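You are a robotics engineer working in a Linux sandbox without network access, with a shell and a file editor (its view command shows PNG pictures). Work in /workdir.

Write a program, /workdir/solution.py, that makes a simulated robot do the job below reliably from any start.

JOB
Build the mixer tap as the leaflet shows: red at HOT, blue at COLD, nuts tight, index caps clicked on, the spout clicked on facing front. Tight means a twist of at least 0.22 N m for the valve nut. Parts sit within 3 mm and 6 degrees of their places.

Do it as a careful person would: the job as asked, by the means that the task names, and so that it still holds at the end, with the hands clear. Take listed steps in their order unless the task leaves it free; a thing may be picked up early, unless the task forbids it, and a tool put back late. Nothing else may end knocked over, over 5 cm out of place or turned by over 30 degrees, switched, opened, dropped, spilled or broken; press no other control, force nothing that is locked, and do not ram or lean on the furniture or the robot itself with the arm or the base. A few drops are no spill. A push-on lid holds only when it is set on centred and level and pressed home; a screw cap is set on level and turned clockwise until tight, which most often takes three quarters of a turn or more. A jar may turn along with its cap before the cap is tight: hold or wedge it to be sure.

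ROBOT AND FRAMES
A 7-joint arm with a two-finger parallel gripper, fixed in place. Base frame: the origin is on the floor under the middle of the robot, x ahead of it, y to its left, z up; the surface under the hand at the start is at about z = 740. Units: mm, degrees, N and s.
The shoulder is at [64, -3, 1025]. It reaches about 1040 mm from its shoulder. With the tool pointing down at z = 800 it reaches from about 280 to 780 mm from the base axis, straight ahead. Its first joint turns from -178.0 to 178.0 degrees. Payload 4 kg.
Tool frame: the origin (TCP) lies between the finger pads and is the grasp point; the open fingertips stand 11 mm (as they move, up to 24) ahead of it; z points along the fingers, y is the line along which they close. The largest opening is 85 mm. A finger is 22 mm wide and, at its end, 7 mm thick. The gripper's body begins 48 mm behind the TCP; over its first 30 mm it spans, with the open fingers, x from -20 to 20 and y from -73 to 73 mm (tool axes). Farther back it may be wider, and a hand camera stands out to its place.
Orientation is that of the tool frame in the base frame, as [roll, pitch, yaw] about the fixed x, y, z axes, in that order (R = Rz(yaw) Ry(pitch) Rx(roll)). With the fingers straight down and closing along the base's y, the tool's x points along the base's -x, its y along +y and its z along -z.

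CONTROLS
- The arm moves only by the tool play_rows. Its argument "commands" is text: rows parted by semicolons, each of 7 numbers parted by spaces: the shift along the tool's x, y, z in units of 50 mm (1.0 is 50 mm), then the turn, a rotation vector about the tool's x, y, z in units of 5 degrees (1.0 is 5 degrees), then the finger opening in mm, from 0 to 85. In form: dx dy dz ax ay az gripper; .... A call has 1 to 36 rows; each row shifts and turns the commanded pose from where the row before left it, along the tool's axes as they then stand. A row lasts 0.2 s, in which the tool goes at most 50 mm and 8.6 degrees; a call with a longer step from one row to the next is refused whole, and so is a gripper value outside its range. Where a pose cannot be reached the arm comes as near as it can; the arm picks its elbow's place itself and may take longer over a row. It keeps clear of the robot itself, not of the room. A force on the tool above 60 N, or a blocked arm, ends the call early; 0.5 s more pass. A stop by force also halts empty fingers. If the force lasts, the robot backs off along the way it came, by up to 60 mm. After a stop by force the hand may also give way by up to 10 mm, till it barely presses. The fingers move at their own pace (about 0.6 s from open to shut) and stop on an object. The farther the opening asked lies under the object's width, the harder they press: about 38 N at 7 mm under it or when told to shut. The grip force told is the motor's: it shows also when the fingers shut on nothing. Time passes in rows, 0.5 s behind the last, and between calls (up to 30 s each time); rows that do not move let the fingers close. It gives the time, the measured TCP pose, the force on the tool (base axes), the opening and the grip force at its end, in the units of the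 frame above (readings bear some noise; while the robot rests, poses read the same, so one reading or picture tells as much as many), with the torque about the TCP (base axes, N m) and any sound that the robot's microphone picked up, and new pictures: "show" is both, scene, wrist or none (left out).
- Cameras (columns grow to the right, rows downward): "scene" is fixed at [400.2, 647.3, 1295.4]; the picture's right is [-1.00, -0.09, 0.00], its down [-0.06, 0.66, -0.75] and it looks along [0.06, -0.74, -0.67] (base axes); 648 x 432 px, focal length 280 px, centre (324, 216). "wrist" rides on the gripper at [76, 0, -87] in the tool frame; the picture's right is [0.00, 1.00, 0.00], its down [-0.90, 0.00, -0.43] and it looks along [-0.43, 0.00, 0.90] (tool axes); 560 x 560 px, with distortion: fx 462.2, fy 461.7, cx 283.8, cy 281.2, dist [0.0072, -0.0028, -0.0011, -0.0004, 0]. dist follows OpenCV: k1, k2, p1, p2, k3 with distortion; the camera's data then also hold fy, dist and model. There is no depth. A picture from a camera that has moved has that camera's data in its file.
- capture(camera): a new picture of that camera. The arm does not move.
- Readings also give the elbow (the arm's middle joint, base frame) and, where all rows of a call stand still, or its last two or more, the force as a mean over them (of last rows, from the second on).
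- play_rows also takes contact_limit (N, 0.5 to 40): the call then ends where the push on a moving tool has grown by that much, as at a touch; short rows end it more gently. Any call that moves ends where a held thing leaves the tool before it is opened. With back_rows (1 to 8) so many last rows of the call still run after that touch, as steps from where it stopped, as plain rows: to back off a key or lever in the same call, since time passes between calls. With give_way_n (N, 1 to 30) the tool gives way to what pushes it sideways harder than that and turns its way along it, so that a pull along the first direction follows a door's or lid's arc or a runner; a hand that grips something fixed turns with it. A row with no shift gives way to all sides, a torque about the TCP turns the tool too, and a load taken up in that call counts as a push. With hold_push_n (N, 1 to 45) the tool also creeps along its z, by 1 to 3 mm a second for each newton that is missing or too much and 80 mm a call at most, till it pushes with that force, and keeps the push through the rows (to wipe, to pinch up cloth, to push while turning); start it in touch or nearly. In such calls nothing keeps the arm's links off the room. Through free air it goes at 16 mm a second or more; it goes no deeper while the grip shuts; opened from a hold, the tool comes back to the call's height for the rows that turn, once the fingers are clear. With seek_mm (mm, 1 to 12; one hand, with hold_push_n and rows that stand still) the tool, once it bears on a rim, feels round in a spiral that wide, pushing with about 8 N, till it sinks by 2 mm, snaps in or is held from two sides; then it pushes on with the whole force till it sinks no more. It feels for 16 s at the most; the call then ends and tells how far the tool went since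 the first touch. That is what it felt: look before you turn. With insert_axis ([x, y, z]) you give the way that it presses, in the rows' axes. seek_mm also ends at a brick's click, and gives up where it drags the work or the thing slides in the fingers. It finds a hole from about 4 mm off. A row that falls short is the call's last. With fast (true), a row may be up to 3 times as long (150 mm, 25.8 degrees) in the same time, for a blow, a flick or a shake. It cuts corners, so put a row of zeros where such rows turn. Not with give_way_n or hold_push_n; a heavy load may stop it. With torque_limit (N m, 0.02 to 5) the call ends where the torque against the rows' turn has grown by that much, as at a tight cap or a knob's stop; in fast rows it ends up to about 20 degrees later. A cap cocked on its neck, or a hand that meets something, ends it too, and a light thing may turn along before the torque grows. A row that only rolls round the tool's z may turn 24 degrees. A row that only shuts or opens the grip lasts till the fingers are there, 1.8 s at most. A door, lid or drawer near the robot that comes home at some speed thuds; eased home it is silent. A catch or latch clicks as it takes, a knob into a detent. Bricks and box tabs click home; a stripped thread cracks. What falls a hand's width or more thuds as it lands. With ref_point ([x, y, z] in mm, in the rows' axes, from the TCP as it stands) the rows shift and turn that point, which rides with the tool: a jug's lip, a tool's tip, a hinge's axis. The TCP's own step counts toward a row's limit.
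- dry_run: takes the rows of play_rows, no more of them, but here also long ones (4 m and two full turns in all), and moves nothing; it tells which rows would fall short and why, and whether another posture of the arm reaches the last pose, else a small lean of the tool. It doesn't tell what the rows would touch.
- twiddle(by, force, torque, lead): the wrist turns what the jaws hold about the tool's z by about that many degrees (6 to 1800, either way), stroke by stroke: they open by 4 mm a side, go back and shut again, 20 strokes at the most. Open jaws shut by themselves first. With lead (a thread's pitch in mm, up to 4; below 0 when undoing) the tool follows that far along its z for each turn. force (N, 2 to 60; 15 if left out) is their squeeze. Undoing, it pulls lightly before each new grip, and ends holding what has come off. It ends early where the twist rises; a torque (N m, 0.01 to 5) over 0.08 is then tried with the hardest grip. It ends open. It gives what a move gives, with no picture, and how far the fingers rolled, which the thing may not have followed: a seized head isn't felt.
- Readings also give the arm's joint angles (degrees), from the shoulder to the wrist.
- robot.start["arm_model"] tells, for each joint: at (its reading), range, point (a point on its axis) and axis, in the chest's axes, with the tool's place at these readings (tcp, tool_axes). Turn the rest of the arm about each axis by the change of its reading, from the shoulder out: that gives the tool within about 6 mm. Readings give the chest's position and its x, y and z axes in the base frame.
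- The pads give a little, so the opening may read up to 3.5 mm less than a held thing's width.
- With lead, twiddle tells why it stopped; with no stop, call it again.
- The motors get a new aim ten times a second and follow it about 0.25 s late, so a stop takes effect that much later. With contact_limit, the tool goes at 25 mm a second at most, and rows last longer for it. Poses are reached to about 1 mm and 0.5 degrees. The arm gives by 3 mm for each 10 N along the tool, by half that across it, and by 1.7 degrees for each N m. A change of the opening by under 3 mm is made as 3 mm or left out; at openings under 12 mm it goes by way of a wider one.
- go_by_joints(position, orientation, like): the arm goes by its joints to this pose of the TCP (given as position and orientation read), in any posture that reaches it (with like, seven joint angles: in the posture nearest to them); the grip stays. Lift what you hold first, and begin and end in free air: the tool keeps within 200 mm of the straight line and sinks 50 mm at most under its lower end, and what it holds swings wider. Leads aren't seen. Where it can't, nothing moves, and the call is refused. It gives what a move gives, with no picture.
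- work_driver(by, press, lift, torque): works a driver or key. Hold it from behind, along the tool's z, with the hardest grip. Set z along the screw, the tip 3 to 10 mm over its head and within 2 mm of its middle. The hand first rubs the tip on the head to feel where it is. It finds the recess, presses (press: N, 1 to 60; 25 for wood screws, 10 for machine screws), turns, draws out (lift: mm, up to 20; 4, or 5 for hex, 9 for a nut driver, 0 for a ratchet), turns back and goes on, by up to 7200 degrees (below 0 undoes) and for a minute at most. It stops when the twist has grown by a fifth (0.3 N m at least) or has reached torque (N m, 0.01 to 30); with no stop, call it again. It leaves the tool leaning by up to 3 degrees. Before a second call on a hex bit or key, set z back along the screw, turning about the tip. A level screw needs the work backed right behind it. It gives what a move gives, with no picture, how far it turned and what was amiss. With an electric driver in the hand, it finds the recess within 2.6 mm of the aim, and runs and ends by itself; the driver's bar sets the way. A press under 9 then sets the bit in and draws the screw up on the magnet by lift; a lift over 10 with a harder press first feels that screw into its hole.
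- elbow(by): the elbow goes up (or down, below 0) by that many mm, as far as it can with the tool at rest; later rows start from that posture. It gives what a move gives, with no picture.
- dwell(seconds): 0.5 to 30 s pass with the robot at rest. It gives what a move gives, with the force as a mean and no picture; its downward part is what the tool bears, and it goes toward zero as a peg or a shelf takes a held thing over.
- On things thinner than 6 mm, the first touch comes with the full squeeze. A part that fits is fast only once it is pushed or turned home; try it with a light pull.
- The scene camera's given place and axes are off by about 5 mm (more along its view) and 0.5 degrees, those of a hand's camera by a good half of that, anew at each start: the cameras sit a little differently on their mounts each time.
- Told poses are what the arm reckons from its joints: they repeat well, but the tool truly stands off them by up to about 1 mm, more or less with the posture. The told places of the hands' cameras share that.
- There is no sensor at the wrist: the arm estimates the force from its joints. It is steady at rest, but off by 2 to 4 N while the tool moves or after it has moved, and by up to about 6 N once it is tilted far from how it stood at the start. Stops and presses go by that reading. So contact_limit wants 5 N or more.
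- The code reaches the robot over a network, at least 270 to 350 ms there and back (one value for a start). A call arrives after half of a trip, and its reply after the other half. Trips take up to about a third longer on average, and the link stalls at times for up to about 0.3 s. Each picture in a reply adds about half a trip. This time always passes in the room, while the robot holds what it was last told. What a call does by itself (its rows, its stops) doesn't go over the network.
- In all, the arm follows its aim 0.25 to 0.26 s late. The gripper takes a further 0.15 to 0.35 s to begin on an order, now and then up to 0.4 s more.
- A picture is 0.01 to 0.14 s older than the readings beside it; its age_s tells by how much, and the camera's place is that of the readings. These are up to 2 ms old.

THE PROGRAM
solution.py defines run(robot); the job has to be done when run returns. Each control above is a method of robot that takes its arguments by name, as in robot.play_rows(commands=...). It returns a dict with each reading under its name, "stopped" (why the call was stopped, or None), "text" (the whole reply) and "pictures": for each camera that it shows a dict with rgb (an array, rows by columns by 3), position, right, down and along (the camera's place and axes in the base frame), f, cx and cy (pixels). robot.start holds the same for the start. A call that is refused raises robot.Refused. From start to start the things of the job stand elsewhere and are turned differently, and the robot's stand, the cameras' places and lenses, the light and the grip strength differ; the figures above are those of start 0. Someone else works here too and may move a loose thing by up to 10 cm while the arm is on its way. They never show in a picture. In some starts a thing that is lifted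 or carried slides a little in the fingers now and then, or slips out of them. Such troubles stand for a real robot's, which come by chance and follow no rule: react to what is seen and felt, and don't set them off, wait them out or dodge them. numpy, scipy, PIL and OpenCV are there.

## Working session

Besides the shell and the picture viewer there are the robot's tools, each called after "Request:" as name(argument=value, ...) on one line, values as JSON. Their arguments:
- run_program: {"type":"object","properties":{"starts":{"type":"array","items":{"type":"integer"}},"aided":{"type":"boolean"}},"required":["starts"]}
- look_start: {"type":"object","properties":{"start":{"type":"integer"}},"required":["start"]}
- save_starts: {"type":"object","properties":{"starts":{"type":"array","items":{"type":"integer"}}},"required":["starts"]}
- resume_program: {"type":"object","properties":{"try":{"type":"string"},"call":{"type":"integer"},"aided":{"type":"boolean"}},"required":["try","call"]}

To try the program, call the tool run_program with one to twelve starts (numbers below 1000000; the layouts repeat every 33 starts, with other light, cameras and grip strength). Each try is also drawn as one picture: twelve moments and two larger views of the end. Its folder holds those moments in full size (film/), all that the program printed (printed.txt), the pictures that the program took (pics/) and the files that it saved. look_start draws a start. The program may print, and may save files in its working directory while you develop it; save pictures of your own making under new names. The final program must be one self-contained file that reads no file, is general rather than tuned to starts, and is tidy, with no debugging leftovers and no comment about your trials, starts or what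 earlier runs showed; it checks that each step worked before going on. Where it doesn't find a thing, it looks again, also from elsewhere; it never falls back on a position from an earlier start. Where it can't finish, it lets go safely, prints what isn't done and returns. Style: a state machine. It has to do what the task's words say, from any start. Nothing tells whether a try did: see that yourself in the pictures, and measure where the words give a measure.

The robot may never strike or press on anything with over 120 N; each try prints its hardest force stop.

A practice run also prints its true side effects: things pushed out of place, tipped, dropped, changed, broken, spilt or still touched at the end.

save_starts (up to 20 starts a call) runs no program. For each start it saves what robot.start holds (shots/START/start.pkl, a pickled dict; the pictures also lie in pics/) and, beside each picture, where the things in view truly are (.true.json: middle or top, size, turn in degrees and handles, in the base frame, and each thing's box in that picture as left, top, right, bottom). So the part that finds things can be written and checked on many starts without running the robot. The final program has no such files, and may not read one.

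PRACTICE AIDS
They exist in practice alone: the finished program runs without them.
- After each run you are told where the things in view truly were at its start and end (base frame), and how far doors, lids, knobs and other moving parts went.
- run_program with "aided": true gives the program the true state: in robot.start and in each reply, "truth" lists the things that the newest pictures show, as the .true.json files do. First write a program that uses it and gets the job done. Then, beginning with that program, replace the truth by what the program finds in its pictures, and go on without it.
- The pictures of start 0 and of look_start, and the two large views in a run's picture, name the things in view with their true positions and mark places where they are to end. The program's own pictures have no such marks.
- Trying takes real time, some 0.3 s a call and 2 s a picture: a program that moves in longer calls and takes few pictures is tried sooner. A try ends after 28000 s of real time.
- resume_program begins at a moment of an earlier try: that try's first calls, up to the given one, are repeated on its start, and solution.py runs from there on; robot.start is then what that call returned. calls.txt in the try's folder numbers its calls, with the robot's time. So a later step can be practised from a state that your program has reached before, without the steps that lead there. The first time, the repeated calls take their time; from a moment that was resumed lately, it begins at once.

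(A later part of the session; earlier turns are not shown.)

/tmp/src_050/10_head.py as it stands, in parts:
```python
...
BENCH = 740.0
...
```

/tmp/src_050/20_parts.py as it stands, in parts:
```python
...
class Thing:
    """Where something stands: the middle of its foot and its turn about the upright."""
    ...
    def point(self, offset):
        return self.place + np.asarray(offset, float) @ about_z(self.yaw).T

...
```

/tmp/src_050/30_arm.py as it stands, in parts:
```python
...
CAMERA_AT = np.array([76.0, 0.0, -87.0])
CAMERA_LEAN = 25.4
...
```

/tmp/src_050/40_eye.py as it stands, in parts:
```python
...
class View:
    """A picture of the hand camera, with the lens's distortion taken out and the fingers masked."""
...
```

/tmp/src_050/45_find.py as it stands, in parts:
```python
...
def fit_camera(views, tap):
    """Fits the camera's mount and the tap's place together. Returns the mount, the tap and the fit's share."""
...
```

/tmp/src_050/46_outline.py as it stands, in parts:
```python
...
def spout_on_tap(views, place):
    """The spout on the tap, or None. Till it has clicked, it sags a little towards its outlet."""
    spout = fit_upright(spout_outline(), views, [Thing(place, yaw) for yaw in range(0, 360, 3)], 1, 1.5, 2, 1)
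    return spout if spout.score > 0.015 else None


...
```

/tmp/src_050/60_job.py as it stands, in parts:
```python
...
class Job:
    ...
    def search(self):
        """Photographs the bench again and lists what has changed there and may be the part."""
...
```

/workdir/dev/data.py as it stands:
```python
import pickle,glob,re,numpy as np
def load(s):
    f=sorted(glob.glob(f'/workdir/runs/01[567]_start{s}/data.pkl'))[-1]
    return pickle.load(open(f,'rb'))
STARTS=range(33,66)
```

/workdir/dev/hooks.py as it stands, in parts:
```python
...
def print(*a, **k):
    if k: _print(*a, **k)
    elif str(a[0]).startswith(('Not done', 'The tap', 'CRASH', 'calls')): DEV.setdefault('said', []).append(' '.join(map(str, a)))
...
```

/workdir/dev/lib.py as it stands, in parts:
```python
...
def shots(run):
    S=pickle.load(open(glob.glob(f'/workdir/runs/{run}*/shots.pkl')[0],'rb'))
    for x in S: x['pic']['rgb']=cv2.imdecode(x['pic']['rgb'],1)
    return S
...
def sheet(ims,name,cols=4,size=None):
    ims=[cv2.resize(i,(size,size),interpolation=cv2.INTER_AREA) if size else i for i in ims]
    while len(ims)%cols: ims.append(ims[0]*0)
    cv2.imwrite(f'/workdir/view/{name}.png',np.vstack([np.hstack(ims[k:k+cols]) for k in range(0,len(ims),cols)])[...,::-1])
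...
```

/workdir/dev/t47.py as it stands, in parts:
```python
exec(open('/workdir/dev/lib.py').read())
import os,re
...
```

View /workdir/view/a418.png

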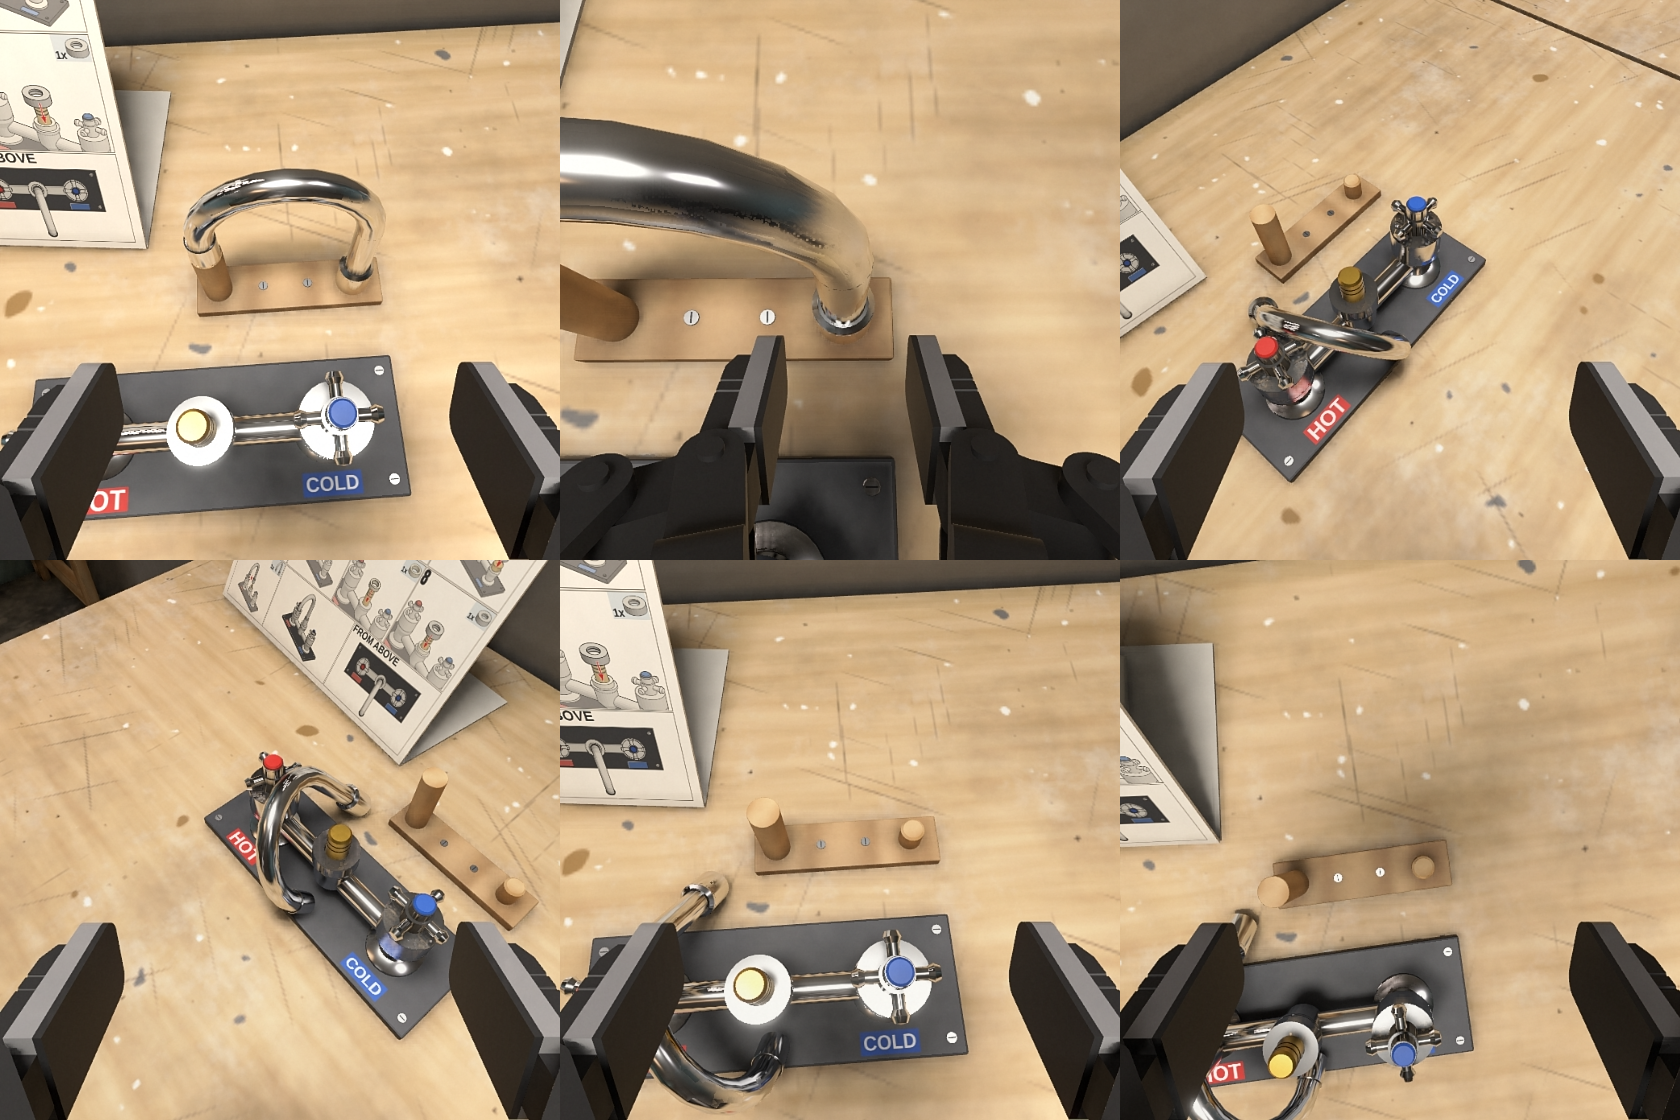

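```bash
cd /workdir && cp solution.py /tmp/final_051.py && cat > solution.py <<'E'
import cv2
def run(robot):
    print(robot.start["text"])
    for cam in ("wrist", "scene"):
        r = robot.capture(camera=cam)
        cv2.imwrite(f"probe_{cam}.png", r["pictures"][cam]["rgb"][..., ::-1])
        print([t for t in r["truth"] if "spout" in t["name"]])
E
```

```text
(no output)
```

Request:
resume_program(try="051_start418", call=565, aided=true)

```text
start 418: the program ran to its end; ended at 1506 s after 2 calls; force stops 0; side effects: tap spout is still touched; picture: runs/052_start418/film.png
truly, at the start (base frame, mm): red valve middle [434.0, 25.0, 771.0], turned -114.0 degrees; valve shroud middle [701.0, 226.0, 753.0], turned 115.0 degrees; cross handle middle [719.0, 89.0, 750.0], turned -161.0 degrees; blue valve middle [555.0, -335.0, 771.0], turned -133.0 degrees; valve shroud middle [705.0, -257.0, 753.0], turned 129.0 degrees; cross handle middle [474.0, -123.0, 750.0], turned -148.0 degrees; bearing ring middle [688.0, 321.0, 744.0], turned 175.0 degrees; spout collar middle [817.0, -142.0, 747.0], turned -118.0 degrees; valve nut middle [579.0, 225.0, 748.0], turned -98.0 degrees; red index cap middle [522.0, 248.0, 747.0], turned -97.0 degrees; valve nut middle [601.0, -173.0, 748.0], turned -94.0 degrees; blue index cap middle [448.0, -247.0, 747.0], turned -106.0 degrees; swan neck spout middle [725.0, -46.0, 838.0], turned 180.0 degrees
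truly, at the end (base frame, mm): valve shroud middle [600.0, 109.0, 813.0], turned 126.0 degrees; cross handle middle [600.0, -70.0, 836.0], turned -180.0 degrees; valve shroud middle [600.0, -70.0, 813.0], turned 124.0 degrees; cross handle middle [600.0, 110.0, 836.0], turned -90.0 degrees; spout collar middle [599.0, 20.0, 815.0], turned -177.0 degrees; red index cap middle [600.0, 110.0, 855.0], turned -113.0 degrees; blue index cap middle [600.0, -70.0, 855.0], turned -81.0 degrees; swan neck spout middle [541.0, 30.0, 936.0], turned -95.0 degrees; leaflet middle [889.0, 283.0, 873.0], turned -96.0 degrees
time: 1505.0
position: [599.3, 18.6, 925.6]
orientation: [-179.9, -40.1, 90.0]
ft_force: [-3.2, -1.4, 0.2]
wrist_torque: [0.07, 0.12, -0.08]
finger_gap: 19.6
grasp_force: 43.8
joint angles: [-3.0, 47.3, 29.7, 76.1, 124.4, -89.3, -46.2]
elbow: [370.1, -23.0, 1307.9]
joints allow a turn about the tool's z of: [130.0, -250.0]
chest position: [0.1, 0.2, 1024.9]
chest axes: [[1.0, 0.0, 0.0], [0.0, 1.0, 0.0], [0.0, 0.0, 1.0]]
stopped in row 17: the force on the tool changed by as much as was asked; the commanded pose now lies on the row's line, as far along as the tool got
[{'name': 'spout collar', 'centre': [599.0, 20.0, 815.0], 'size': [44.0, 44.0, 14.0], 'yaw': -177.0, 'tilt': 0, 'foot_top_z': [808.0, 822.0]}, {'name': 'swan neck spout', 'centre': [541.0, 30.0, 936.0], 'size': [29.0, 147.0, 172.0], 'yaw': -95.0, 'tilt': 10, 'foot_top_z': [847.0, 1025.0]}]
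[{'name': 'spout collar', 'centre': [599.0, 20.0, 815.0], 'size': [44.0, 44.0, 14.0], 'yaw': -177.0, 'tilt': 0, 'foot_top_z': [808.0, 822.0]}, {'name': 'swan neck spout', 'centre': [541.0, 30.0, 936.0], 'size': [29.0, 147.0, 172.0], 'yaw': -95.0, 'tilt': 10, 'foot_top_z': [847.0, 1025.0]}]
```

```bash
cd /workdir && cp /tmp/final_051.py solution.py && python - <<'E'
import cv2,numpy as np
a=cv2.imread('runs/052_start418/probe_wrist.png'); b=cv2.imread('runs/052_start418/probe_scene.png')
b=cv2.resize(b,None,fx=560/432,fy=560/432)
cv2.imwrite('view/p418.png',np.hstack([a,b]))
E
grep -h -A6 "^FIT spout" runs/0[345]*/log.txt | grep -c "seek_mm"; grep -l "^FIT spout" runs/0[345]*/log.txt | wc -l; grep -H -A4 "^FIT spout" runs/0[2345]*/log.txt | grep "seek_mm" | cut -c1-120; grep -h "INHAND" runs/0[1-4]*/log.txt | awk '{t=$(NF-2); if (t>1) print}' | cut -c1-100 | head -20
```

```text
5
124
runs/028_start99/log.txt-   #484 play t1294 {'hold_push_n': 10, 'seek_mm': 5, 'insert_axis': [-0.6427876096865393, 0.0, 
runs/036_start169/log.txt-   #709 play t1906 {'hold_push_n': 10, 'seek_mm': 5, 'insert_axis': [-0.6427876096865393, 0.0,
runs/045_start327/log.txt-   #464 play t1167 {'hold_push_n': 10, 'seek_mm': 5, 'insert_axis': [-0.6427876096865393, 0.0,
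runs/046_start333/log.txt-   #415 play t1064 {'hold_push_n': 10, 'seek_mm': 5, 'insert_axis': [-0.6427876096865393, 0.0,
runs/050_start339/log.txt-   #770 play t2057 {'hold_push_n': 10, 'seek_mm': 5, 'insert_axis': [-0.6427876096865393, 0.0,
   INHAND carry spout collar [-0.4, 0.1, -0.0] tilt 2 gap 42.2
   INHAND carry valve shroud [-2.0, 1.0, -0.2] tilt 8 gap 49.7
   INHAND fit cross handle [-0.4, -0.1, -0.8] tilt 5 gap 32.8
   INHAND carry bearing ring [0.1, -0.9, 0.1] tilt 2 gap 34.8
   INHAND carry cross handle [-1.0, 0.1, -0.6] tilt 3 gap 33.6
   INHAND carry valve shroud [-0.6, -0.5, 0.4] tilt 2 gap 48.4
   INHAND carry valve shroud [0.3, -0.2, 0.4] tilt 2 gap 49.5
   INHAND carry valve shroud [-0.3, 0.2, -0.0] tilt 2 gap 48.8
   INHAND carry cross handle [-2.1, -0.3, 0.6] tilt 8 gap 34.0
   INHAND carry cross handle [-1.9, 0.5, -0.3] tilt 5 gap 33.6
   INHAND fit cross handle [-1.5, -0.7, -0.4] tilt 5 gap 33.6
   INHAND carry cross handle [-1.4, 0.6, -0.9] tilt 3 gap 33.6
   INHAND fit cross handle [-1.7, -0.1, -1.1] tilt 3 gap 33.6
   INHAND carry cross handle [0.8, 0.2, -0.1] tilt 4 gap 33.6
   INHAND carry blue valve [-0.7, 0.6, 0.5] tilt 2 gap 10.0
   INHAND carry cross handle [0.3, 0.3, -0.2] tilt 2 gap 32.8
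   INHAND carry cross handle [-0.8, -0.2, -0.3] tilt 3 gap 33.1
   INHAND carry blue valve [-0.5, 0.7, -0.2] tilt 2 gap 10.0
   INHAND carry cross handle [-0.4, 0.3, 0.2] tilt 2 gap 32.8
   INHAND carry valve shroud [-0.1, 0.5, 0.6] tilt 2 gap 50.2
```

View /workdir/view/p418.png

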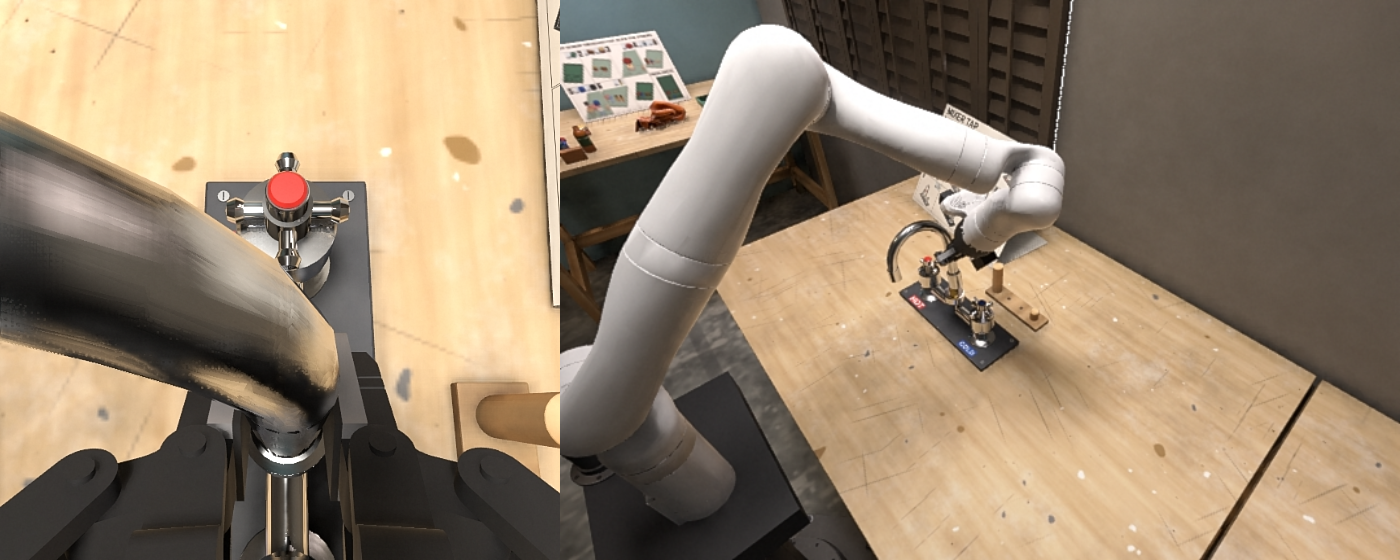

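```bash
cd /workdir && for r in 028_start99 036_start169 045_start327 046_start333 050_start339; do echo == $r; grep -B6 -A9 "^FIT spout" runs/$r/log.txt | tail -16 | grep -v TRUE | sed "s/'insert_axis.*\]}//" | cut -c1-330; done
```

```text
== 028_start99
   #478 play t1266  aim [725.5, -55.0, 822.0] at [725.5, -55.3, 867.1] [-179.8, -40.0, 0.0] F [-1.7, 0.3, -2.4] T [-0.24, -0.05, 0.17] g 19.6 q3 -8 
CARRY spout middle
   #479 play t1271 {'contact_limit': 14.0} aim [725.5, -55.0, 867.0] at [726.0, -55.0, 945.5] [-179.8, -40.0, 0.1] F [-2.7, 1.0, -2.4] T [-0.42, -0.2, 0.14] g 19.6 q3 -23 
   #480 play t1279  aim [725.5, -55.0, 945.0] at [604.2, 66.1, 945.0] [-179.9, -39.9, 87.9] F [-1.0, 0.5, -1.5] T [-0.12, -0.32, 0.05] g 19.6 q3 -86 
   #481 play t1280  aim [603.8, 66.0, 945.0] at [600.5, 69.1, 944.4] [-179.7, -40.0, 89.8] F [-1.6, -0.4, -0.7] T [-0.22, -0.36, 0.07] g 19.6 q3 -87 
   #482 play t1282 {'contact_limit': 14.0} aim [600.4, 69.4, 945.0] at [600.3, 69.6, 935.1] [-179.9, -40.0, 90.0] F [-1.0, 0.8, -2.2] T [-0.18, -0.23, -0.02] g 19.6 q3 -86 
FIT spout middle
   #483 play t1285 {'contact_limit': 10.0} aim [600.4, 69.4, 935.3] at [600.8, 69.1, 922.5] [-179.9, -40.0, 90.0] F [-2.2, 1.2, -0.6] T [-0.11, -0.35, -0.02] g 19.6 q3 -86 stopped in row 11: TOUCH
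   #484 play t1294 {'hold_push_n': 10, 'seek_mm': 5,  aim [600.4, 69.4, 922.6] at [600.4, 75.4, 895.4] [-178.5, -40.7, 90.3] F [-1.4, 1.2, 0.8] T [-0.24, -0.32, -0.05] g 19.6 q3 -83 the tool went since the first touch: [-0.4, 6.5, -27.1] | stopped in row 2: it sank and bears again, or is held from two sides; the commanded pose i
   #485 play t1296 {'contact_limit': 10.0} aim [600.4, 75.4, 895.4] at [600.4, 75.3, 895.4] [-178.6, -40.6, 90.4] F [-1.4, 1.4, 1.0] T [-0.21, -0.37, -0.06] g 19.6 q3 -83 stopped in row 5: TOUCH
PRESS spout middle
   #486 play t1298  aim [600.4, 75.4, 895.2] at [600.6, 75.3, 895.3] [-178.6, -40.7, 90.4] F [-1.9, 1.2, 5.6] T [-0.23, -0.35, -0.08] g 19.6 q3 -83 
   #487 play t1299  aim [600.4, 75.4, 892.2] at [600.7, 75.4, 895.2] [-178.7, -40.7, 90.5] F [-3.2, 0.6, 11.1] T [-0.29, -0.28, -0.02] g 19.6 q3 -83 
   #488 play t1300  aim [600.4, 75.4, 889.2] at [600.6, 75.3, 895.2] [-178.9, -40.8, 90.6] F [-2.5, 1.4, 13.9] T [-0.28, -0.3, -0.03] g 19.6 q3 -83 
   #489 play t1302  aim [600.4, 75.4, 886.2] at [599.5, 75.4, 894.2] [-179.3, -40.8, 90.9] F [-5.6, 0.7, 17.1] T [-0.25, -0.4, 0.05] g 19.6 q3 -83 heard: snap
RELEASE spout middle
== 036_start169
   #703 play t1876  aim [725.4, -54.5, 822.0] at [725.4, -54.4, 821.6] [179.9, -40.0, 0.2] F [2.2, 2.9, 2.4] T [-0.09, 0.7, 0.16] g 19.5 q3 5 
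   #704 play t1878  aim [725.4, -54.5, 822.0] at [725.7, -54.7, 866.7] [179.6, -40.0, 0.3] F [2.1, 2.5, -3.0] T [-0.35, 0.34, 0.0] g 19.5 q3 -6 
CARRY spout middle
   #705 play t1883 {'contact_limit': 14.0} aim [725.4, -54.5, 867.0] at [726.0, -54.9, 959.9] [180.0, -40.2, 0.1] F [1.4, 1.9, -0.2] T [-0.29, 0.53, 0.05] g 19.5 q3 -32 
   #706 play t1892  aim [725.4, -54.5, 960.0] at [601.6, 69.7, 959.8] [-179.9, -40.2, 90.0] F [1.4, 1.5, -1.0] T [-0.19, 0.07, 0.27] g 19.5 q3 -90 
   #707 play t1893 {'contact_limit': 14.0} aim [600.4, 70.1, 960.0] at [601.4, 70.4, 950.2] [-179.9, -40.2, 90.0] F [1.8, 1.0, -1.3] T [0.02, 0.2, 0.27] g 19.5 q3 -90 
FIT spout middle
   #708 play t1898 {'contact_limit': 10.0} aim [600.4, 70.1, 950.9] at [601.3, 69.0, 921.3] [-179.9, -40.2, 90.0] F [1.3, 1.8, -1.1] T [-0.18, 0.09, 0.13] g 19.5 q3 -88 stopped in row 18: TOUCH
   #709 play t1906 {'hold_push_n': 10, 'seek_mm': 5,  aim [600.4, 70.1, 921.3] at [599.6, 73.8, 894.5] [179.5, -40.4, 90.6] F [1.0, 1.0, 2.2] T [-0.27, 0.29, 0.27] g 19.5 q3 -86 the tool went since the first touch: [-1.6, 4.6, -26.9] | stopped in row 2: it sank and bears again, or is held from two sides; the commanded pose is no
   #710 play t1907 {'contact_limit': 10.0} aim [599.6, 73.8, 894.5] at [599.6, 73.8, 894.6] [179.5, -40.4, 90.6] F [1.2, 1.2, -0.2] T [-0.27, 0.26, 0.27] g 19.5 q3 -86 
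RELEASE spout middle
   #711 play t1908  aim [599.6, 73.8, 895.2] at [599.6, 73.9, 894.6] [179.5, -40.4, 90.6] F [0.8, 1.1, 0.7] T [-0.29, 0.25, 0.24] g 19.5 q3 -86 
   #712 play t1910  aim [599.6, 73.8, 894.6] at [599.6, 73.9, 894.6] [179.5, -40.4, 90.6] F [1.8, 1.0, 1.6] T [-0.21, 0.39, 0.26] g 33.6 q3 -86 
   #713 play t1913  aim [599.6, 73.8, 894.6] at [599.1, 25.2, 951.3] [179.5, -40.4, 90.6] F [1.4, 0.9, 0.5] T [0.11, 0.39, 0.06] g 33.6 q3 -89 
CHECK_SPOUT spout middle
   #714 play t1915  aim [599.5, 25.2, 951.7] at [599.7, 25.0, 951.4] [179.5, -40.4, 90.6] F [1.7, 0.8, 0.6] T [0.02, 0.47, 0.15] g 85.3 q3 -89 
== 045_start327
   #458 play t1138  aim [725.9, -55.2, 822.0] at [725.8, -55.4, 866.8] [179.8, -40.1, 0.3] F [-0.8, -0.4, -2.5] T [-0.17, -0.15, -0.23] g 19.6 q3 -7 
CARRY spout middle
   #459 play t1144 {'contact_limit': 14.0} aim [725.9, -55.2, 867.0] at [726.3, -54.7, 974.0] [179.8, -40.1, 0.2] F [-0.1, -1.7, -2.1] T [0.05, -0.08, -0.18] g 19.6 q3 -32 
   #460 play t1152  aim [725.9, -55.2, 975.0] at [604.8, 66.9, 975.0] [179.9, -40.3, 87.5] F [0.3, -0.8, -3.7] T [0.08, -0.22, -0.27] g 19.6 q3 -89 
   #461 play t1153  aim [604.0, 66.7, 975.0] at [601.0, 70.8, 974.6] [179.6, -40.0, 90.2] F [0.4, -2.1, -2.0] T [0.21, -0.2, -0.29] g 19.6 q3 -89 
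   #462 play t1155 {'contact_limit': 14.0} aim [600.6, 70.1, 975.0] at [601.3, 70.4, 951.9] [179.7, -40.0, 90.1] F [-1.3, -0.9, -2.8] T [-0.07, -0.32, -0.28] g 19.6 q3 -88 
FIT spout middle
   #463 play t1160 {'contact_limit': 10.0} aim [600.6, 70.1, 952.3] at [601.6, 69.6, 920.9] [179.7, -40.0, 90.1] F [-0.2, -1.2, -0.6] T [0.11, 0.07, -0.09] g 19.6 q3 -86 stopped in row 20: TOUCH
   #464 play t1167 {'hold_push_n': 10, 'seek_mm': 5,  aim [600.6, 70.1, 920.9] at [600.5, 71.8, 894.2] [179.1, -40.9, 90.5] F [0.5, -1.7, -0.3] T [0.14, -0.1, -0.12] g 19.6 q3 -84 the tool went since the first touch: [-1.2, 2.1, -26.8] | stopped in row 2: it sank and bears again, or is held from two sides; the commanded pose is 
   #465 play t1168 {'contact_limit': 10.0} aim [600.5, 71.8, 894.2] at [600.5, 71.8, 894.3] [179.0, -40.9, 90.6] F [0.6, -2.0, -2.9] T [0.13, -0.11, -0.13] g 19.6 q3 -84 
RELEASE spout middle
   #466 play t1170  aim [600.5, 71.8, 895.8] at [600.5, 71.9, 894.2] [179.0, -40.9, 90.6] F [0.2, -2.4, -2.1] T [0.13, -0.12, -0.15] g 19.6 q3 -84 
   #467 play t1171  aim [600.5, 71.8, 894.3] at [600.5, 71.9, 894.2] [178.6, -41.2, 90.9] F [-0.5, -1.0, -0.7] T [0.01, -0.17, -0.32] g 33.6 q3 -84 
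   #468 play t1174  aim [600.5, 71.8, 894.3] at [599.2, 21.9, 950.3] [178.6, -41.2, 90.9] F [-0.4, -1.1, -1.8] T [0.14, 0.01, -0.49] g 33.6 q3 -87 
CHECK_SPOUT spout middle
   #469 play t1176  aim [599.8, 22.7, 951.0] at [599.2, 22.0, 950.2] [178.6, -41.2, 90.9] F [-0.5, -1.2, -1.8] T [0.13, 0.0, -0.49] g 85.2 q3 -87 
== 046_start333
   #410 play t1041  aim [724.8, -105.3, 1020.0] at [737.1, -326.2, 1076.5] [127.8, -22.8, 23.3] F [-0.7, -0.9, 1.8] T [0.17, 0.18, 0.26] g 19.6 q3 74 
REFUSED go_by_joints it found no way there; nothing moved
   #411 play t1044  aim [735.5, -326.8, 1076.5] at [638.5, -216.1, 954.5] [164.9, 0.1, 38.0] F [-1.2, -0.7, -1.4] T [-0.02, -0.23, 0.15] g 19.6 q3 62 
REFUSED go_by_joints it found no way there; nothing moved
   #412 play t1050  aim [637.5, -216.5, 954.2] at [601.3, 20.4, 1019.8] [-179.9, -40.0, 89.7] F [-0.8, -1.6, -0.9] T [0.01, -0.29, -0.13] g 19.6 q3 33 
   #413 play t1054 {'contact_limit': 14.0} aim [599.9, 19.9, 1020.0] at [601.1, 20.7, 951.5] [-179.8, -39.9, 89.7] F [-2.2, -0.2, -1.0] T [0.01, -0.47, -0.18] g 19.6 q3 32 
FIT spout middle
   #414 play t1059 {'contact_limit': 10.0} aim [599.9, 19.9, 951.8] at [601.0, 19.7, 921.4] [-179.8, -40.0, 89.6] F [-1.4, 0.3, 1.7] T [-0.1, -0.38, -0.11] g 19.6 q3 31 stopped in row 19: TOUCH
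   #415 play t1064 {'hold_push_n': 10, 'seek_mm': 5,  aim [599.9, 19.9, 921.5] at [599.5, 21.3, 894.2] [179.9, -40.1, 89.9] F [-2.7, -1.2, 1.5] T [0.11, -0.4, -0.39] g 19.6 q3 31 the tool went since the first touch: [-1.6, 1.8, -27.2] | stopped in row 2: it sank and bears again, or is held from two sides; the commanded pose is n
   #416 play t1065 {'contact_limit': 10.0} aim [599.5, 21.3, 894.2] at [599.4, 21.5, 895.5] [179.9, -40.0, 89.8] F [-3.5, -1.7, -1.0] T [0.12, -0.46, -0.49] g 19.6 q3 31 
RELEASE spout middle
   #417 play t1066  aim [599.5, 21.3, 896.0] at [599.5, 21.5, 895.4] [179.9, -40.0, 89.8] F [-4.0, -2.2, -0.6] T [0.12, -0.44, -0.49] g 19.6 q3 31 
   #418 play t1068  aim [599.5, 21.3, 895.5] at [599.5, 21.5, 895.4] [179.9, -40.0, 89.8] F [-2.6, 0.1, 1.4] T [-0.09, -0.23, -0.3] g 33.6 q3 31 
   #419 play t1071  aim [599.5, 21.3, 895.5] at [598.8, -27.3, 952.8] [179.9, -40.0, 89.8] F [-3.3, 0.1, -0.3] T [-0.08, -0.36, -0.41] g 33.6 q3 32 
CHECK_SPOUT spout middle
   #420 play t1073  aim [599.3, -27.0, 952.9] at [598.8, -27.2, 952.6] [179.9, -40.0, 89.8] F [-3.2, 0.2, -0.3] T [-0.09, -0.35, -0.4] g 84.8 q3 32 
== 050_start339
   #764 play t2028  aim [675.0, -55.9, 822.0] at [675.2, -55.9, 822.1] [179.9, -39.8, 0.2] F [-0.8, 1.1, -1.3] T [0.0, 0.23, -0.36] g 19.6 q3 2 
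   #765 play t2030  aim [675.0, -55.9, 822.0] at [675.1, -56.3, 866.5] [-180.0, -39.9, 0.0] F [-0.6, 0.1, -2.4] T [-0.23, 0.46, -0.36] g 19.6 q3 -4 
CARRY spout middle
   #766 play t2036 {'contact_limit': 14.0} aim [675.0, -55.9, 867.0] at [675.1, -56.2, 974.3] [-180.0, -39.9, 0.0] F [-0.6, -0.4, -3.1] T [-0.05, 0.2, -0.44] g 19.6 q3 -24 
   #767 play t2044  aim [675.0, -55.9, 975.0] at [549.8, 69.4, 975.0] [-179.7, -40.3, 89.9] F [1.1, -0.7, -2.9] T [0.02, 0.04, -0.19] g 19.6 q3 -87 
   #768 play t2046 {'contact_limit': 14.0} aim [549.9, 69.6, 975.0] at [550.4, 69.6, 951.9] [-179.6, -40.3, 89.8] F [0.7, -1.3, -2.3] T [0.16, 0.29, -0.23] g 19.6 q3 -86 
FIT spout middle
   #769 play t2051 {'contact_limit': 10.0} aim [549.9, 69.6, 952.1] at [550.3, 69.2, 921.0] [-179.6, -40.3, 89.8] F [0.0, -1.1, -0.2] T [0.02, 0.06, -0.09] g 19.6 q3 -83 stopped in row 20: TOUCH
   #770 play t2057 {'hold_push_n': 10, 'seek_mm': 5,  aim [549.9, 69.6, 921.1] at [550.9, 71.8, 894.3] [-178.3, -39.8, 89.0] F [-0.1, 0.5, 0.0] T [-0.09, 0.15, -0.24] g 19.6 q3 -81 the tool went since the first touch: [0.7, 2.7, -26.7] | stopped in row 2: it sank and bears again, or is held from two sides; the commanded pose is 
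   #771 play t2058 {'contact_limit': 10.0} aim [550.9, 71.8, 894.3] at [551.2, 71.6, 895.6] [-178.3, -39.9, 88.9] F [-0.1, -0.3, -2.0] T [-0.03, 0.19, -0.34] g 19.6 q3 -81 
RELEASE spout middle
   #772 play t2059  aim [550.9, 71.8, 896.1] at [551.4, 71.8, 895.2] [-178.3, -39.9, 89.0] F [-1.0, 0.2, -2.8] T [-0.05, 0.11, -0.4] g 19.6 q3 -81 
   #773 play t2060  aim [550.9, 71.8, 895.6] at [551.5, 71.8, 895.3] [-178.3, -39.9, 89.0] F [0.2, -0.7, -1.2] T [0.19, 0.31, -0.27] g 33.7 q3 -81 
   #774 play t2063  aim [550.9, 71.8, 895.6] at [552.3, 24.0, 952.7] [-178.3, -39.9, 89.0] F [0.3, -0.6, -1.5] T [0.14, 0.48, -0.26] g 33.7 q3 -84 
CHECK_SPOUT spout middle
   #775 play t2065  aim [552.3, 23.8, 953.2] at [552.0, 23.8, 952.6] [-178.3, -39.9, 89.0] F [-0.9, -0.7, -0.7] T [-0.01, 0.36, -0.37] g 84.8 q3 -84 
```

```bash
cd /workdir && export OMP_NUM_THREADS=1 OPENBLAS_NUM_THREADS=1 && cat > dev/inhand_cases.py <<'E'
exec(open('/workdir/dev/lib.py').read())
out=[]
for f in sorted(glob.glob('/workdir/runs/0*/shots.pkl')):
    log=open(f.replace('shots.pkl','log.txt')).read()
    if 'TRUE' not in log or 'CARRY spout middle' not in log: continue
    try: S=pickle.load(open(f,'rb'))
    except Exception: continue
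    for x in S:
        if x.get('cam')=='wrist' and x['state'] in ('carry','fit') and x['step']==12 and x.get('hold') and x.get('truth'):
            t=[t for t in x['truth'] if 'neck' in t['name']]
            if t: x['t']=t[0]; x['run']=f.split('/')[-2]; del x['truth']; out.append(x)
pickle.dump(out,open('/workdir/dev/inhand.pkl','wb'))
print(len(out))
import collections
print(collections.Counter((x['hold'][0],x['state']) for x in out))
print([(x['run'][4:],x['state'],x['hold'][0],x['t']['tilt']) for x in out if x['state']=='fit' and x['t']['tilt']>0])
E
python dev/inhand_cases.py
```

```text
184
Counter({(40, 'carry'): 68, (40, 'fit'): 19, (-72, 'carry'): 14, (-72, 'fit'): 14, (-66, 'carry'): 7, (-66, 'fit'): 7, (75, 'carry'): 6, (-81, 'carry'): 6, (-81, 'fit'): 6, (84, 'carry'): 5, (84, 'fit'): 5, (-69, 'carry'): 3, (-69, 'fit'): 3, (87, 'carry'): 2, (87, 'fit'): 2, (69, 'carry'): 2, (69, 'fit'): 2, (-51, 'carry'): 1, (-51, 'fit'): 1, (-45, 'carry'): 1, (-60, 'carry'): 1, (-60, 'fit'): 1, (81, 'carry'): 1, (81, 'fit'): 1, (96, 'carry'): 1, (96, 'fit'): 1, (-84, 'carry'): 1, (-84, 'fit'): 1, (93, 'carry'): 1, (93, 'fit'): 1})
[('start74', 'fit', 40, 1), ('start75', 'fit', 40, 1), ('start77', 'fit', 40, 1), ('start80', 'fit', 40, 1), ('start92', 'fit', -66, 13), ('start92', 'fit', -66, 7), ('start94', 'fit', -66, 14), ('start94', 'fit', -66, 18), ('start94', 'fit', -66, 9), ('start94', 'fit', -66, 9), ('start95', 'fit', -66, 8), ('start97', 'fit', -51, 29), ('start117', 'fit', -60, 1), ('start114', 'fit', 40, 3), ('start155', 'fit', 40, 1), ('start120', 'fit', 87, 1), ('start121', 'fit', -72, 2), ('start124', 'fit', -72, 2), ('start125', 'fit', 84, 1), ('start120', 'fit', -72, 3), ('start122', 'fit', -72, 3), ('start127', 'fit', -72, 1), ('start126', 'fit', -72, 1),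 ('start129', 'fit', 84, 1), ('start157', 'fit', -72, 3), ('start138', 'fit', -72, 2), ('start130', 'fit', -72, 1), ('start172', 'fit', -72, 2), ('start173', 'fit', 84, 2), ('start174', 'fit', -72, 1), ('start175', 'fit', 84, 1), ('start176', 'fit', 69, 1), ('start177', 'fit', 84, 1), ('start179', 'fit', -69, 1), ('start181', 'fit', 69, 1), ('start182', 'fit', -72, 1), ('start183', 'fit', 81, 1), ('start177', 'fit', -81, 1), ('start185', 'fit', 96, 1), ('start197', 'fit', -84, 1), ('start211', 'fit', -81, 1), ('start218', 'fit', 93, 2), ('start301', 'fit', -81, 1), ('start303', 'fit', -81, 1)]
```

```bash
cd /workdir && tail -62 runs/051_start422/calls.txt | awk '{printf "%s:%s:%s  ", $1,$2,substr($4,1,4)}'; echo; grep -h "twist" runs/0[45]*/log.txt | wc -l; for f in runs/04[0-6]*/log.txt runs/050*/log.txt; do grep -A1 -E "^(AIM|ADVANCE) spout middle" $f | grep twist | awk '{printf "%s ", $2}'; printf "| "; done
```

```text
482:1229.1:capt  483:1236.9:go_b  484:1244.2:go_b  485:1244.5:capt  486:1249.4:go_b  487:1249.7:capt  488:1263.7:play  489:1275.3:go_b  490:1277.8:play  491:1280.5:play  492:1282.1:play  493:1284.9:play  494:1293.3:play  495:1301.6:play  496:1302.8:play  497:1304.8:play  498:1311.4:play  499:1312.6:play  500:1314.2:play  501:1317.0:play  502:1319.0:play  503:1327.6:play  504:1329.2:play  505:1333.4:go_b  506:1337.1:go_b  507:1339.7:play  508:1340.2:capt  509:1347.7:go_b  510:1354.8:go_b  511:1355.1:capt  512:1357.6:play  513:1359.7:go_b  514:1363.7:play  515:1365.3:play  516:1368.5:play  517:1369.9:play  518:1371.4:play  519:1372.8:play  520:1374.2:play  521:1375.8:play  522:1377.4:play  523:1380.2:play  524:1382.2:play  525:1390.2:play  526:1397.5:go_b  527:1404.3:go_b  528:1406.3:play  529:1406.6:capt  530:1414.1:go_b  531:1421.2:go_b  532:1421.5:capt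  533:1423.5:play  534:1428.6:go_b  535:1435.4:play  536:1435.6:capt  537:1437.0:play  538:1441.2:play  539:1445.8:go_b  540:1450.0:play  541:1450.3:capt  542:1452.8:play  543:1456.2:go_b  
460
-1.5 -0.3 | -0.3 -0.2 | -2.0 -0.2 | -2.9 0.0 | -1.0 -0.1 | -2.7 -0.0 | -1.0 0.1 | -0.8 0.4 | -0.7 0.3 | -1.2 -0.1 | 0.4 0.4 | 0.6 0.3 | -3.4 -0.2 | -0.6 -0.1 | -0.9 -0.1 | -0.9 0.3 | 0.3 -0.0 | -0.6 0.2 | -0.7 -0.1 | -1.9 0.0 | | -0.9 -0.0 | -1.1 0.1 | -0.1 0.1 | -1.4 0.2 | -0.4 0.2 | -1.0 0.1 | -0.4 0.0 | -1.3 -0.2 | 0.4 -0.1 | -1.0 -0.2 | -2.3 0.1 | -1.0 0.3 | -1.2 0.1 | | | | 25.2 0.2 | -32.9 0.1 | -25.2 -0.0 | -1.4 -0.1 | -0.5 -0.1 | -0.6 -0.0 | 0.0 0.5 | -1.0 0.1 | -0.7 -0.0 | -0.0 -0.1 | -0.0 -0.0 | 0.3 0.3 | -0.3 0.5 | -1.0 0.2 | -1.6 -0.2 | -0.6 0.1 | | -1.5 -0.2 | -0.7 -0.0 | -2.2 -0.5 | -1.8 -0.1 | | -1.6 0.1 | -0.7 0.3 | -0.8 -0.2 | -1.1 0.1 | -0.7 0.1 | -2.3 0.1 | 2.5 0.3 | 25.1 0.2 | -1.5 0.1 | 1.8 0.1 | -0.5 0.1 | -0.4 -0.4 | -1.3 0.4 | -0.0 0.2 | -0.8 -0.1 | 1.4 0.2 | -2.9 -0.1 | 1.2 0.5 | -1.5 0.3 | -2.5 0.1 | -0.5 0.1 | 
```

```bash
cd /workdir && export OMP_NUM_THREADS=1 OPENBLAS_NUM_THREADS=1 && cat >> dev/lib.py <<'E'
import json,re
def runpics(run):
    """call number -> picture dict, for a run without hooks"""
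    d=glob.glob(f'/workdir/runs/{run}*')[0]+'/'
    caps=[int(l.split()[0]) for l in open(d+'calls.txt') if 'capture' in l]
    pics=sorted(glob.glob(d+'pics/*_wrist.png'),key=lambda p:int(re.findall(r'(\d+)_wrist',p)[0]))[1:]
    return dict(zip(caps,pics))
def loadpic(p,js=None):
    pic=json.load(open(js or p[:-3]+'json')); pic['rgb']=cv2.imread(p)[...,::-1].copy(); return pic
def tool_pose(pic):
    A=np.array([pic[k] for k in ('right','down','along')]); c,s=np.cos(np.radians(CAMERA_LEAN)),np.sin(np.radians(CAMERA_LEAN))
    R=A.T@np.array([[0,1,0],[-c,0,-s],[-s,0,c]]); return np.array(pic['position'])-R@CAMERA_AT,R
def pview(p,gap=85,mount=np.zeros(6)):
    pic=loadpic(p); return View(pic,tool_pose(pic),gap,mount)
def recal(run,place,yaw=0):
    P=runpics(run); ks=sorted(P)
    near=[k for k in ks[:34] if 150<loadpic(P[k])['position'][2]-BENCH<330]
    return fit_camera([pview(P[k]) for k in near+ks[3:5]],Thing(np.array(place,float),yaw))
E
cat > dev/t49.py <<'E'
exec(open('/workdir/dev/lib.py').read())
mount,tap,share=recal('051_start422',[600,-80,740]); print(mount.round(2),tap.place.round(1),round(tap.yaw,2),share)
P=runpics('051_start422'); ims=[]
for pair in ((508,511),(529,532)):
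    vs=[pview(P[k],85,mount) for k in pair]
    s=spout_on_tap(vs,tap.point([0,0,82])); print(pair,s.place.round(1),round(s.yaw,1),s.score)
    ims+=[loadpic(P[k])['rgb'] for k in pair]
sheet(ims,'s422',4,400)
E
python dev/t49.py
```

```text
[-1.21 -1.09  1.79  0.14 -0.28  0.11] [599.5 -79.5 740.1] -0.05 0.41945546865463257
(508, 511) [600.  -80.1 822.8] 64.3 0.13166153
(529, 532) [599.8 -79.5 821.2] 87.1 0.14147861
```

```bash
cd /workdir && grep -B12 -A1 "^FIT spout" runs/046_start333/log.txt | cut -c1-200 | head -14; python - <<'E'
import glob,re
for f in sorted(glob.glob('/workdir/runs/04[0-6]*/log.txt')+glob.glob('/workdir/runs/050*/log.txt')+glob.glob('/workdir/runs/036*/log.txt'),key=lambda f:int(re.findall(r'start(\d+)',f)[0])%33):
    L=open(f).read(); n=int(re.findall(r'start(\d+)',f)[0])
    m=re.search(r'CARRY spout middle\n(.*?)\n[A-Z]{3,} ',L.replace('REFUSED','refused'),re.S)
    if not m: continue
    rows=re.findall(r'#\d+ (\w+) t(\d+).* at \[(.*?)\] \[(.*?)\]',m.group(1))
    odd=[r for r in rows if abs(abs(float(r[3].split(',')[0]))-180)>8 or r[0]=='go_b']
    if odd or 'refused' in m.group(1): print(n%33,n,'refused'*('refused' in m.group(1)),[(r[0],r[3]) for r in odd])
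E
```

```text
   #379 play t947 {'contact_limit': 14.0} aim [722.6, -337.4, 945.0] at [722.1, -337.6, 841.1] [180.0, -5.0, -26.9] F [-1.7, 1.0, 2.0] T [-0.14, -0.35, 0.23] g 58.4 q3 0 
   #380 capture 42
GRASP spout collar middle part [729.0, -340.5, 740.0] yaw 0 lean 5 head -27
   #381 play t950 {'contact_limit': 14.0} aim [722.6, -337.4, 840.4] at [725.2, -338.3, 811.0] [180.0, -5.0, -26.9] F [-0.8, -1.2, 2.9] T [0.28, -0.13, 0.09] g 58.4 q3 0 
   #382 play t953 {'contact_limit': 14.0} aim [725.3, -338.7, 810.5] at [728.5, -340.1, 766.3] [180.0, -5.0, -26.9] F [-1.3, 1.8, 3.2] T [-0.36, -0.28, 0.19] g 58.4 q3 0 
   #383 play t955  aim [728.7, -340.4, 765.7] at [728.6, -340.3, 766.7] [-179.9, -5.1, -26.9] F [-1.5, 1.8, 5.8] T [-0.35, -0.33, 0.16] g 42.4 q3 0 
   #384 play t956  aim [728.7, -340.4, 765.7] at [728.5, -340.3, 766.7] [-179.9, -5.1, -26.9] F [-1.4, 1.7, 6.0] T [-0.35, -0.36, 0.17] g 42.4 q3 0 
   #385 play t959  aim [728.7, -340.4, 765.7] at [729.0, -340.6, 810.9] [-179.9, -5.1, -26.9] F [-1.2, 0.7, 0.0] T [-0.17, -0.28, 0.17] g 42.4 q3 0 
CARRY spout collar middle
   #386 play t966 {'contact_limit': 14.0} aim [728.7, -340.4, 810.7] at [729.1, -341.0, 960.2] [-179.8, -12.6, -26.9] F [-2.4, 0.5, -0.6] T [-0.17, -0.36, 0.06] g 42.4 q3 0 
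   #387 go_b t970  aim [599.7, 19.9, 945.0] at [599.5, 20.4, 945.5] [-179.8, -4.8, 54.2] F [-0.7, -0.4, 0.5] T [-0.08, -0.14, 0.0] g 42.4 q3 -0 
   #388 play t974 {'contact_limit': 14.0} aim [599.7, 19.9, 945.0] at [599.6, 20.3, 892.5] [-179.8, -4.8, 54.1] F [-0.5, 1.0, 1.3] T [-0.08, -0.14, 0.27] g 42.4 q3 -1 
FIT spout collar middle
   #389 play t981 {'contact_limit': 10.0} aim [599.7, 19.9, 892.2] at [599.4, 19.6, 834.7] [-179.8, -4.8, 54.1] F [-2.7, -0.1, 1.8] T [-0.04, -0.52, 0.3] g 42.4 q3 -1 stopped in row 33: TOUCH
3 333 refused [('play', '127.8, -22.8, 23.3'), ('play', '164.9, 0.1, 38.0')]
5 302  [('go_b', '-176.4, -42.0, -2.3')]
```

```bash
cd /workdir && cat dev/t_hard.py | head -40
```

```text
import sys,time,glob; sys.path.insert(0,'dev')
exec(''.join(open(f).read() for f in sorted(glob.glob('src/[1-5]*.py'))))
from data import *
def world(s):
    d=load(s); st=pickle.load(open(f'shots/{s-33}/start.pkl','rb')); arm=Kinematics(st)
    w=World(); w.tap=Thing(d['B'],d['yaw']); w.stand=Thing(w.tap.point([125,-125,12]),d["yaw"],SPOUT)
    L=[t for t in d['T'] if t['name']=='leaflet'][0]; w.leaflet=Thing(Thing(at_height(L['centre'],BENCH),L['yaw']+90).point([-96,0,0]),L['yaw']+90)
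    K={k.name:k for k in SMALL_KINDS}
    w.loose=strongest([Thing(at_height(t['centre'],BENCH),t['yaw'],K[t['name']],1) for t in d['T'] if t['name'] in K])+[w.stand]
    return d,arm,w
if __name__=='__main__':
  for s in (44,57,41):
    d,arm,w=world(s)
    print(s,'tap',w.tap.place.round(),w.tap.yaw,'stand',w.stand.place.round(),'leaflet',w.leaflet.place.round(),round(w.leaflet.yaw))
    for p in w.loose: print('   ',p.kind.name,p.place.round(),round(p.yaw))
```

```bash
cd /workdir && awk '/^APPROACH spout middle/{p=1} p&&n++<22' runs/046_start333/log.txt | cut -c1-190; echo; grep -n "CARRY spout middle" runs/045_start323/log.txt | head -3;  awk '/^CARRY spout middle/{c++} c==1&&n++<8' runs/045_start323/log.txt | cut -c1-300; grep -B12 "#520 " runs/045_start323/log.txt | cut -c1-200
```

```text
APPROACH spout middle part [724.9, -105.2, 751.8] yaw -0 lean 40 head -0
   #398 play t1006  aim [599.9, 20.2, 907.6] at [599.6, 19.9, 907.7] [-179.9, -0.2, -49.7] F [-2.7, 0.5, 0.5] T [0.13, -0.44, 0.15] g 85.2 q3 2 
   #399 go_b t1010  aim [585.3, -35.4, 1028.8] at [584.9, -35.6, 1029.6] [179.8, -46.3, -3.5] F [-3.4, 0.3, 1.5] T [-0.05, -0.14, 0.2] g 85.2 q3 -4 
   #400 capture 43
   #401 play t1012  aim [585.3, -35.4, 1028.8] at [585.1, -35.4, 1029.3] [179.8, -46.2, -3.5] F [-3.4, 0.2, 1.6] T [-0.05, -0.13, 0.2] g 33.6 q3 -4 
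   #402 go_b t1017  aim [676.7, -105.2, 879.2] at [676.6, -105.3, 879.8] [179.8, -40.1, 0.3] F [-1.5, -0.6, 3.5] T [-0.11, 0.11, 0.37] g 33.6 q3 3 
   #403 capture 44
GRASP spout middle part [724.8, -105.3, 751.8] yaw -0 lean 40 head -0
   #404 play t1020 {'contact_limit': 14.0} aim [676.7, -105.2, 879.2] at [696.0, -105.0, 856.2] [179.8, -40.1, 0.2] F [-2.8, -0.7, 2.5] T [0.04, -0.06, 0.16] g 33.6 q3 6 
   #405 play t1023 {'contact_limit': 14.0} aim [695.9, -105.2, 856.2] at [724.6, -105.4, 821.8] [179.8, -40.1, 0.3] F [-4.1, -0.2, 3.8] T [0.02, -0.17, 0.09] g 33.6 q3 8 
   #406 play t1024  aim [724.8, -105.3, 821.8] at [724.4, -105.4, 822.0] [179.8, -40.1, 0.3] F [-4.4, -0.6, 3.0] T [0.05, -0.25, 0.13] g 19.6 q3 8 
   #407 play t1026  aim [724.8, -105.3, 821.8] at [724.4, -105.4, 822.0] [179.8, -40.1, 0.3] F [-4.4, -0.4, 3.1] T [-0.01, -0.25, 0.13] g 19.6 q3 8 
   #408 play t1028  aim [724.8, -105.3, 821.8] at [724.7, -105.3, 866.9] [179.8, -40.1, 0.2] F [-3.7, 0.4, -1.5] T [-0.25, -0.24, 0.04] g 19.6 q3 0 
CARRY spout middle
   #409 play t1035 {'contact_limit': 14.0} aim [724.8, -105.3, 866.8] at [725.9, -105.4, 1020.7] [179.8, -40.1, 0.2] F [-3.0, 0.0, -0.6] T [-0.17, -0.24, 0.31] g 19.6 q3 32 
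REFUSED go_by_joints it found no way there; nothing moved
   #410 play t1041  aim [724.8, -105.3, 1020.0] at [737.1, -326.2, 1076.5] [127.8, -22.8, 23.3] F [-0.7, -0.9, 1.8] T [0.17, 0.18, 0.26] g 19.6 q3 74 
REFUSED go_by_joints it found no way there; nothing moved
   #411 play t1044  aim [735.5, -326.8, 1076.5] at [638.5, -216.1, 954.5] [164.9, 0.1, 38.0] F [-1.2, -0.7, -1.4] T [-0.02, -0.23, 0.15] g 19.6 q3 62 
REFUSED go_by_joints it found no way there; nothing moved
   #412 play t1050  aim [637.5, -216.5, 954.2] at [601.3, 20.4, 1019.8] [-179.9, -40.0, 89.7] F [-0.8, -1.6, -0.9] T [0.01, -0.29, -0.13] g 19.6 q3 33 
   #413 play t1054 {'contact_limit': 14.0} aim [599.9, 19.9, 1020.0] at [601.1, 20.7, 951.5] [-179.8, -39.9, 89.7] F [-2.2, -0.2, -1.0] T [0.01, -0.47, -0.18] g 19.6 q3 32 

   fallen [725.8, -207.3, 842.6] axis [0.01, -0.03, 1.0] S 0.04
   #511 play t1324  aim [699.7, -132.8, 1214.9] at [700.0, -133.0, 1215.0] [-179.9, -25.4, -11.8] F [0.3, 0.4, 1.7] T [-0.09, 0.03, 0.02] g 34.0 q3 0 
   #512 go_b t1329  aim [767.0, -372.3, 1111.1] at [767.1, -372.1, 1111.0] [121.2, 10.7, 58.7] F [-2.6, -0.5, 1.7] T [0.02, -0.15, 0.21] g 34.0 q3 1 
   #513 go_b t1333  aim [654.6, -127.0, 933.8] at [654.2, -126.6, 933.8] [136.3, 41.2, 149.0] F [-0.2, 0.6, 1.8] T [-0.29, 0.05, -0.16] g 34.0 q3 -0 
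   #514 play t1336 {'contact_limit': 14.0} aim [654.6, -127.0, 933.8] at [683.2, -113.4, 912.9] [136.3, 41.2, 149.0] F [0.4, -2.7, 2.8] T [-0.07, 0.08, 0.39] g 34.0 q3 -1 
   #515 play t1338 {'contact_limit': 10.0} aim [683.2, -114.0, 913.3] at [711.6, -100.7, 893.0] [136.3, 41.2, 149.0] F [-0.4, -2.5, 3.2] T [-0.3, 0.14, 0.42] g 34.0 q3 -2 
   #516 play t1340  aim [711.9, -101.0, 892.9] at [711.4, -99.7, 892.6] [135.6, 40.9, 148.7] F [0.5, -0.3, 1.9] T [0.24, -0.02, 0.35] g 23.2 q3 -2 
   #517 play t1343  aim [711.9, -101.0, 892.9] at [711.8, -101.3, 937.7] [136.1, 41.0, 148.9] F [0.3, -0.9, -2.9] T [-0.01, -0.24, 0.04] g 23.2 q3 -2 
SET_DOWN spout middle
   hold lean 129 [41.6, -162.2, 48.5] [90]
   #518 play t1348 {'contact_limit': 14.0} aim [711.9, -101.0, 937.9] at [712.1, -101.3, 1005.5] [136.1, 41.1, 148.9] F [0.1, 0.1, -0.8] T [-0.25, -0.01, 0.01] g 23.2 q3 0 
   #519 play t1357  aim [711.9, -101.0, 1005.0] at [562.3, -253.3, 974.9] [-161.2, 16.8, -109.1] F [1.1, -0.5, -0.1] T [-0.01, 0.38, 0.19] g 23.2 q3 9 
   #520 play t1363  aim [562.4, -252.7, 975.0] at [450.1, -368.8, 951.5] [-167.4, -28.2, -58.5] F [-0.3, 1.0, -0.2] T [-0.17, 0.11, -0.06] g 23.2 q3 -14 out of reach, approached as far as the arm can:
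```

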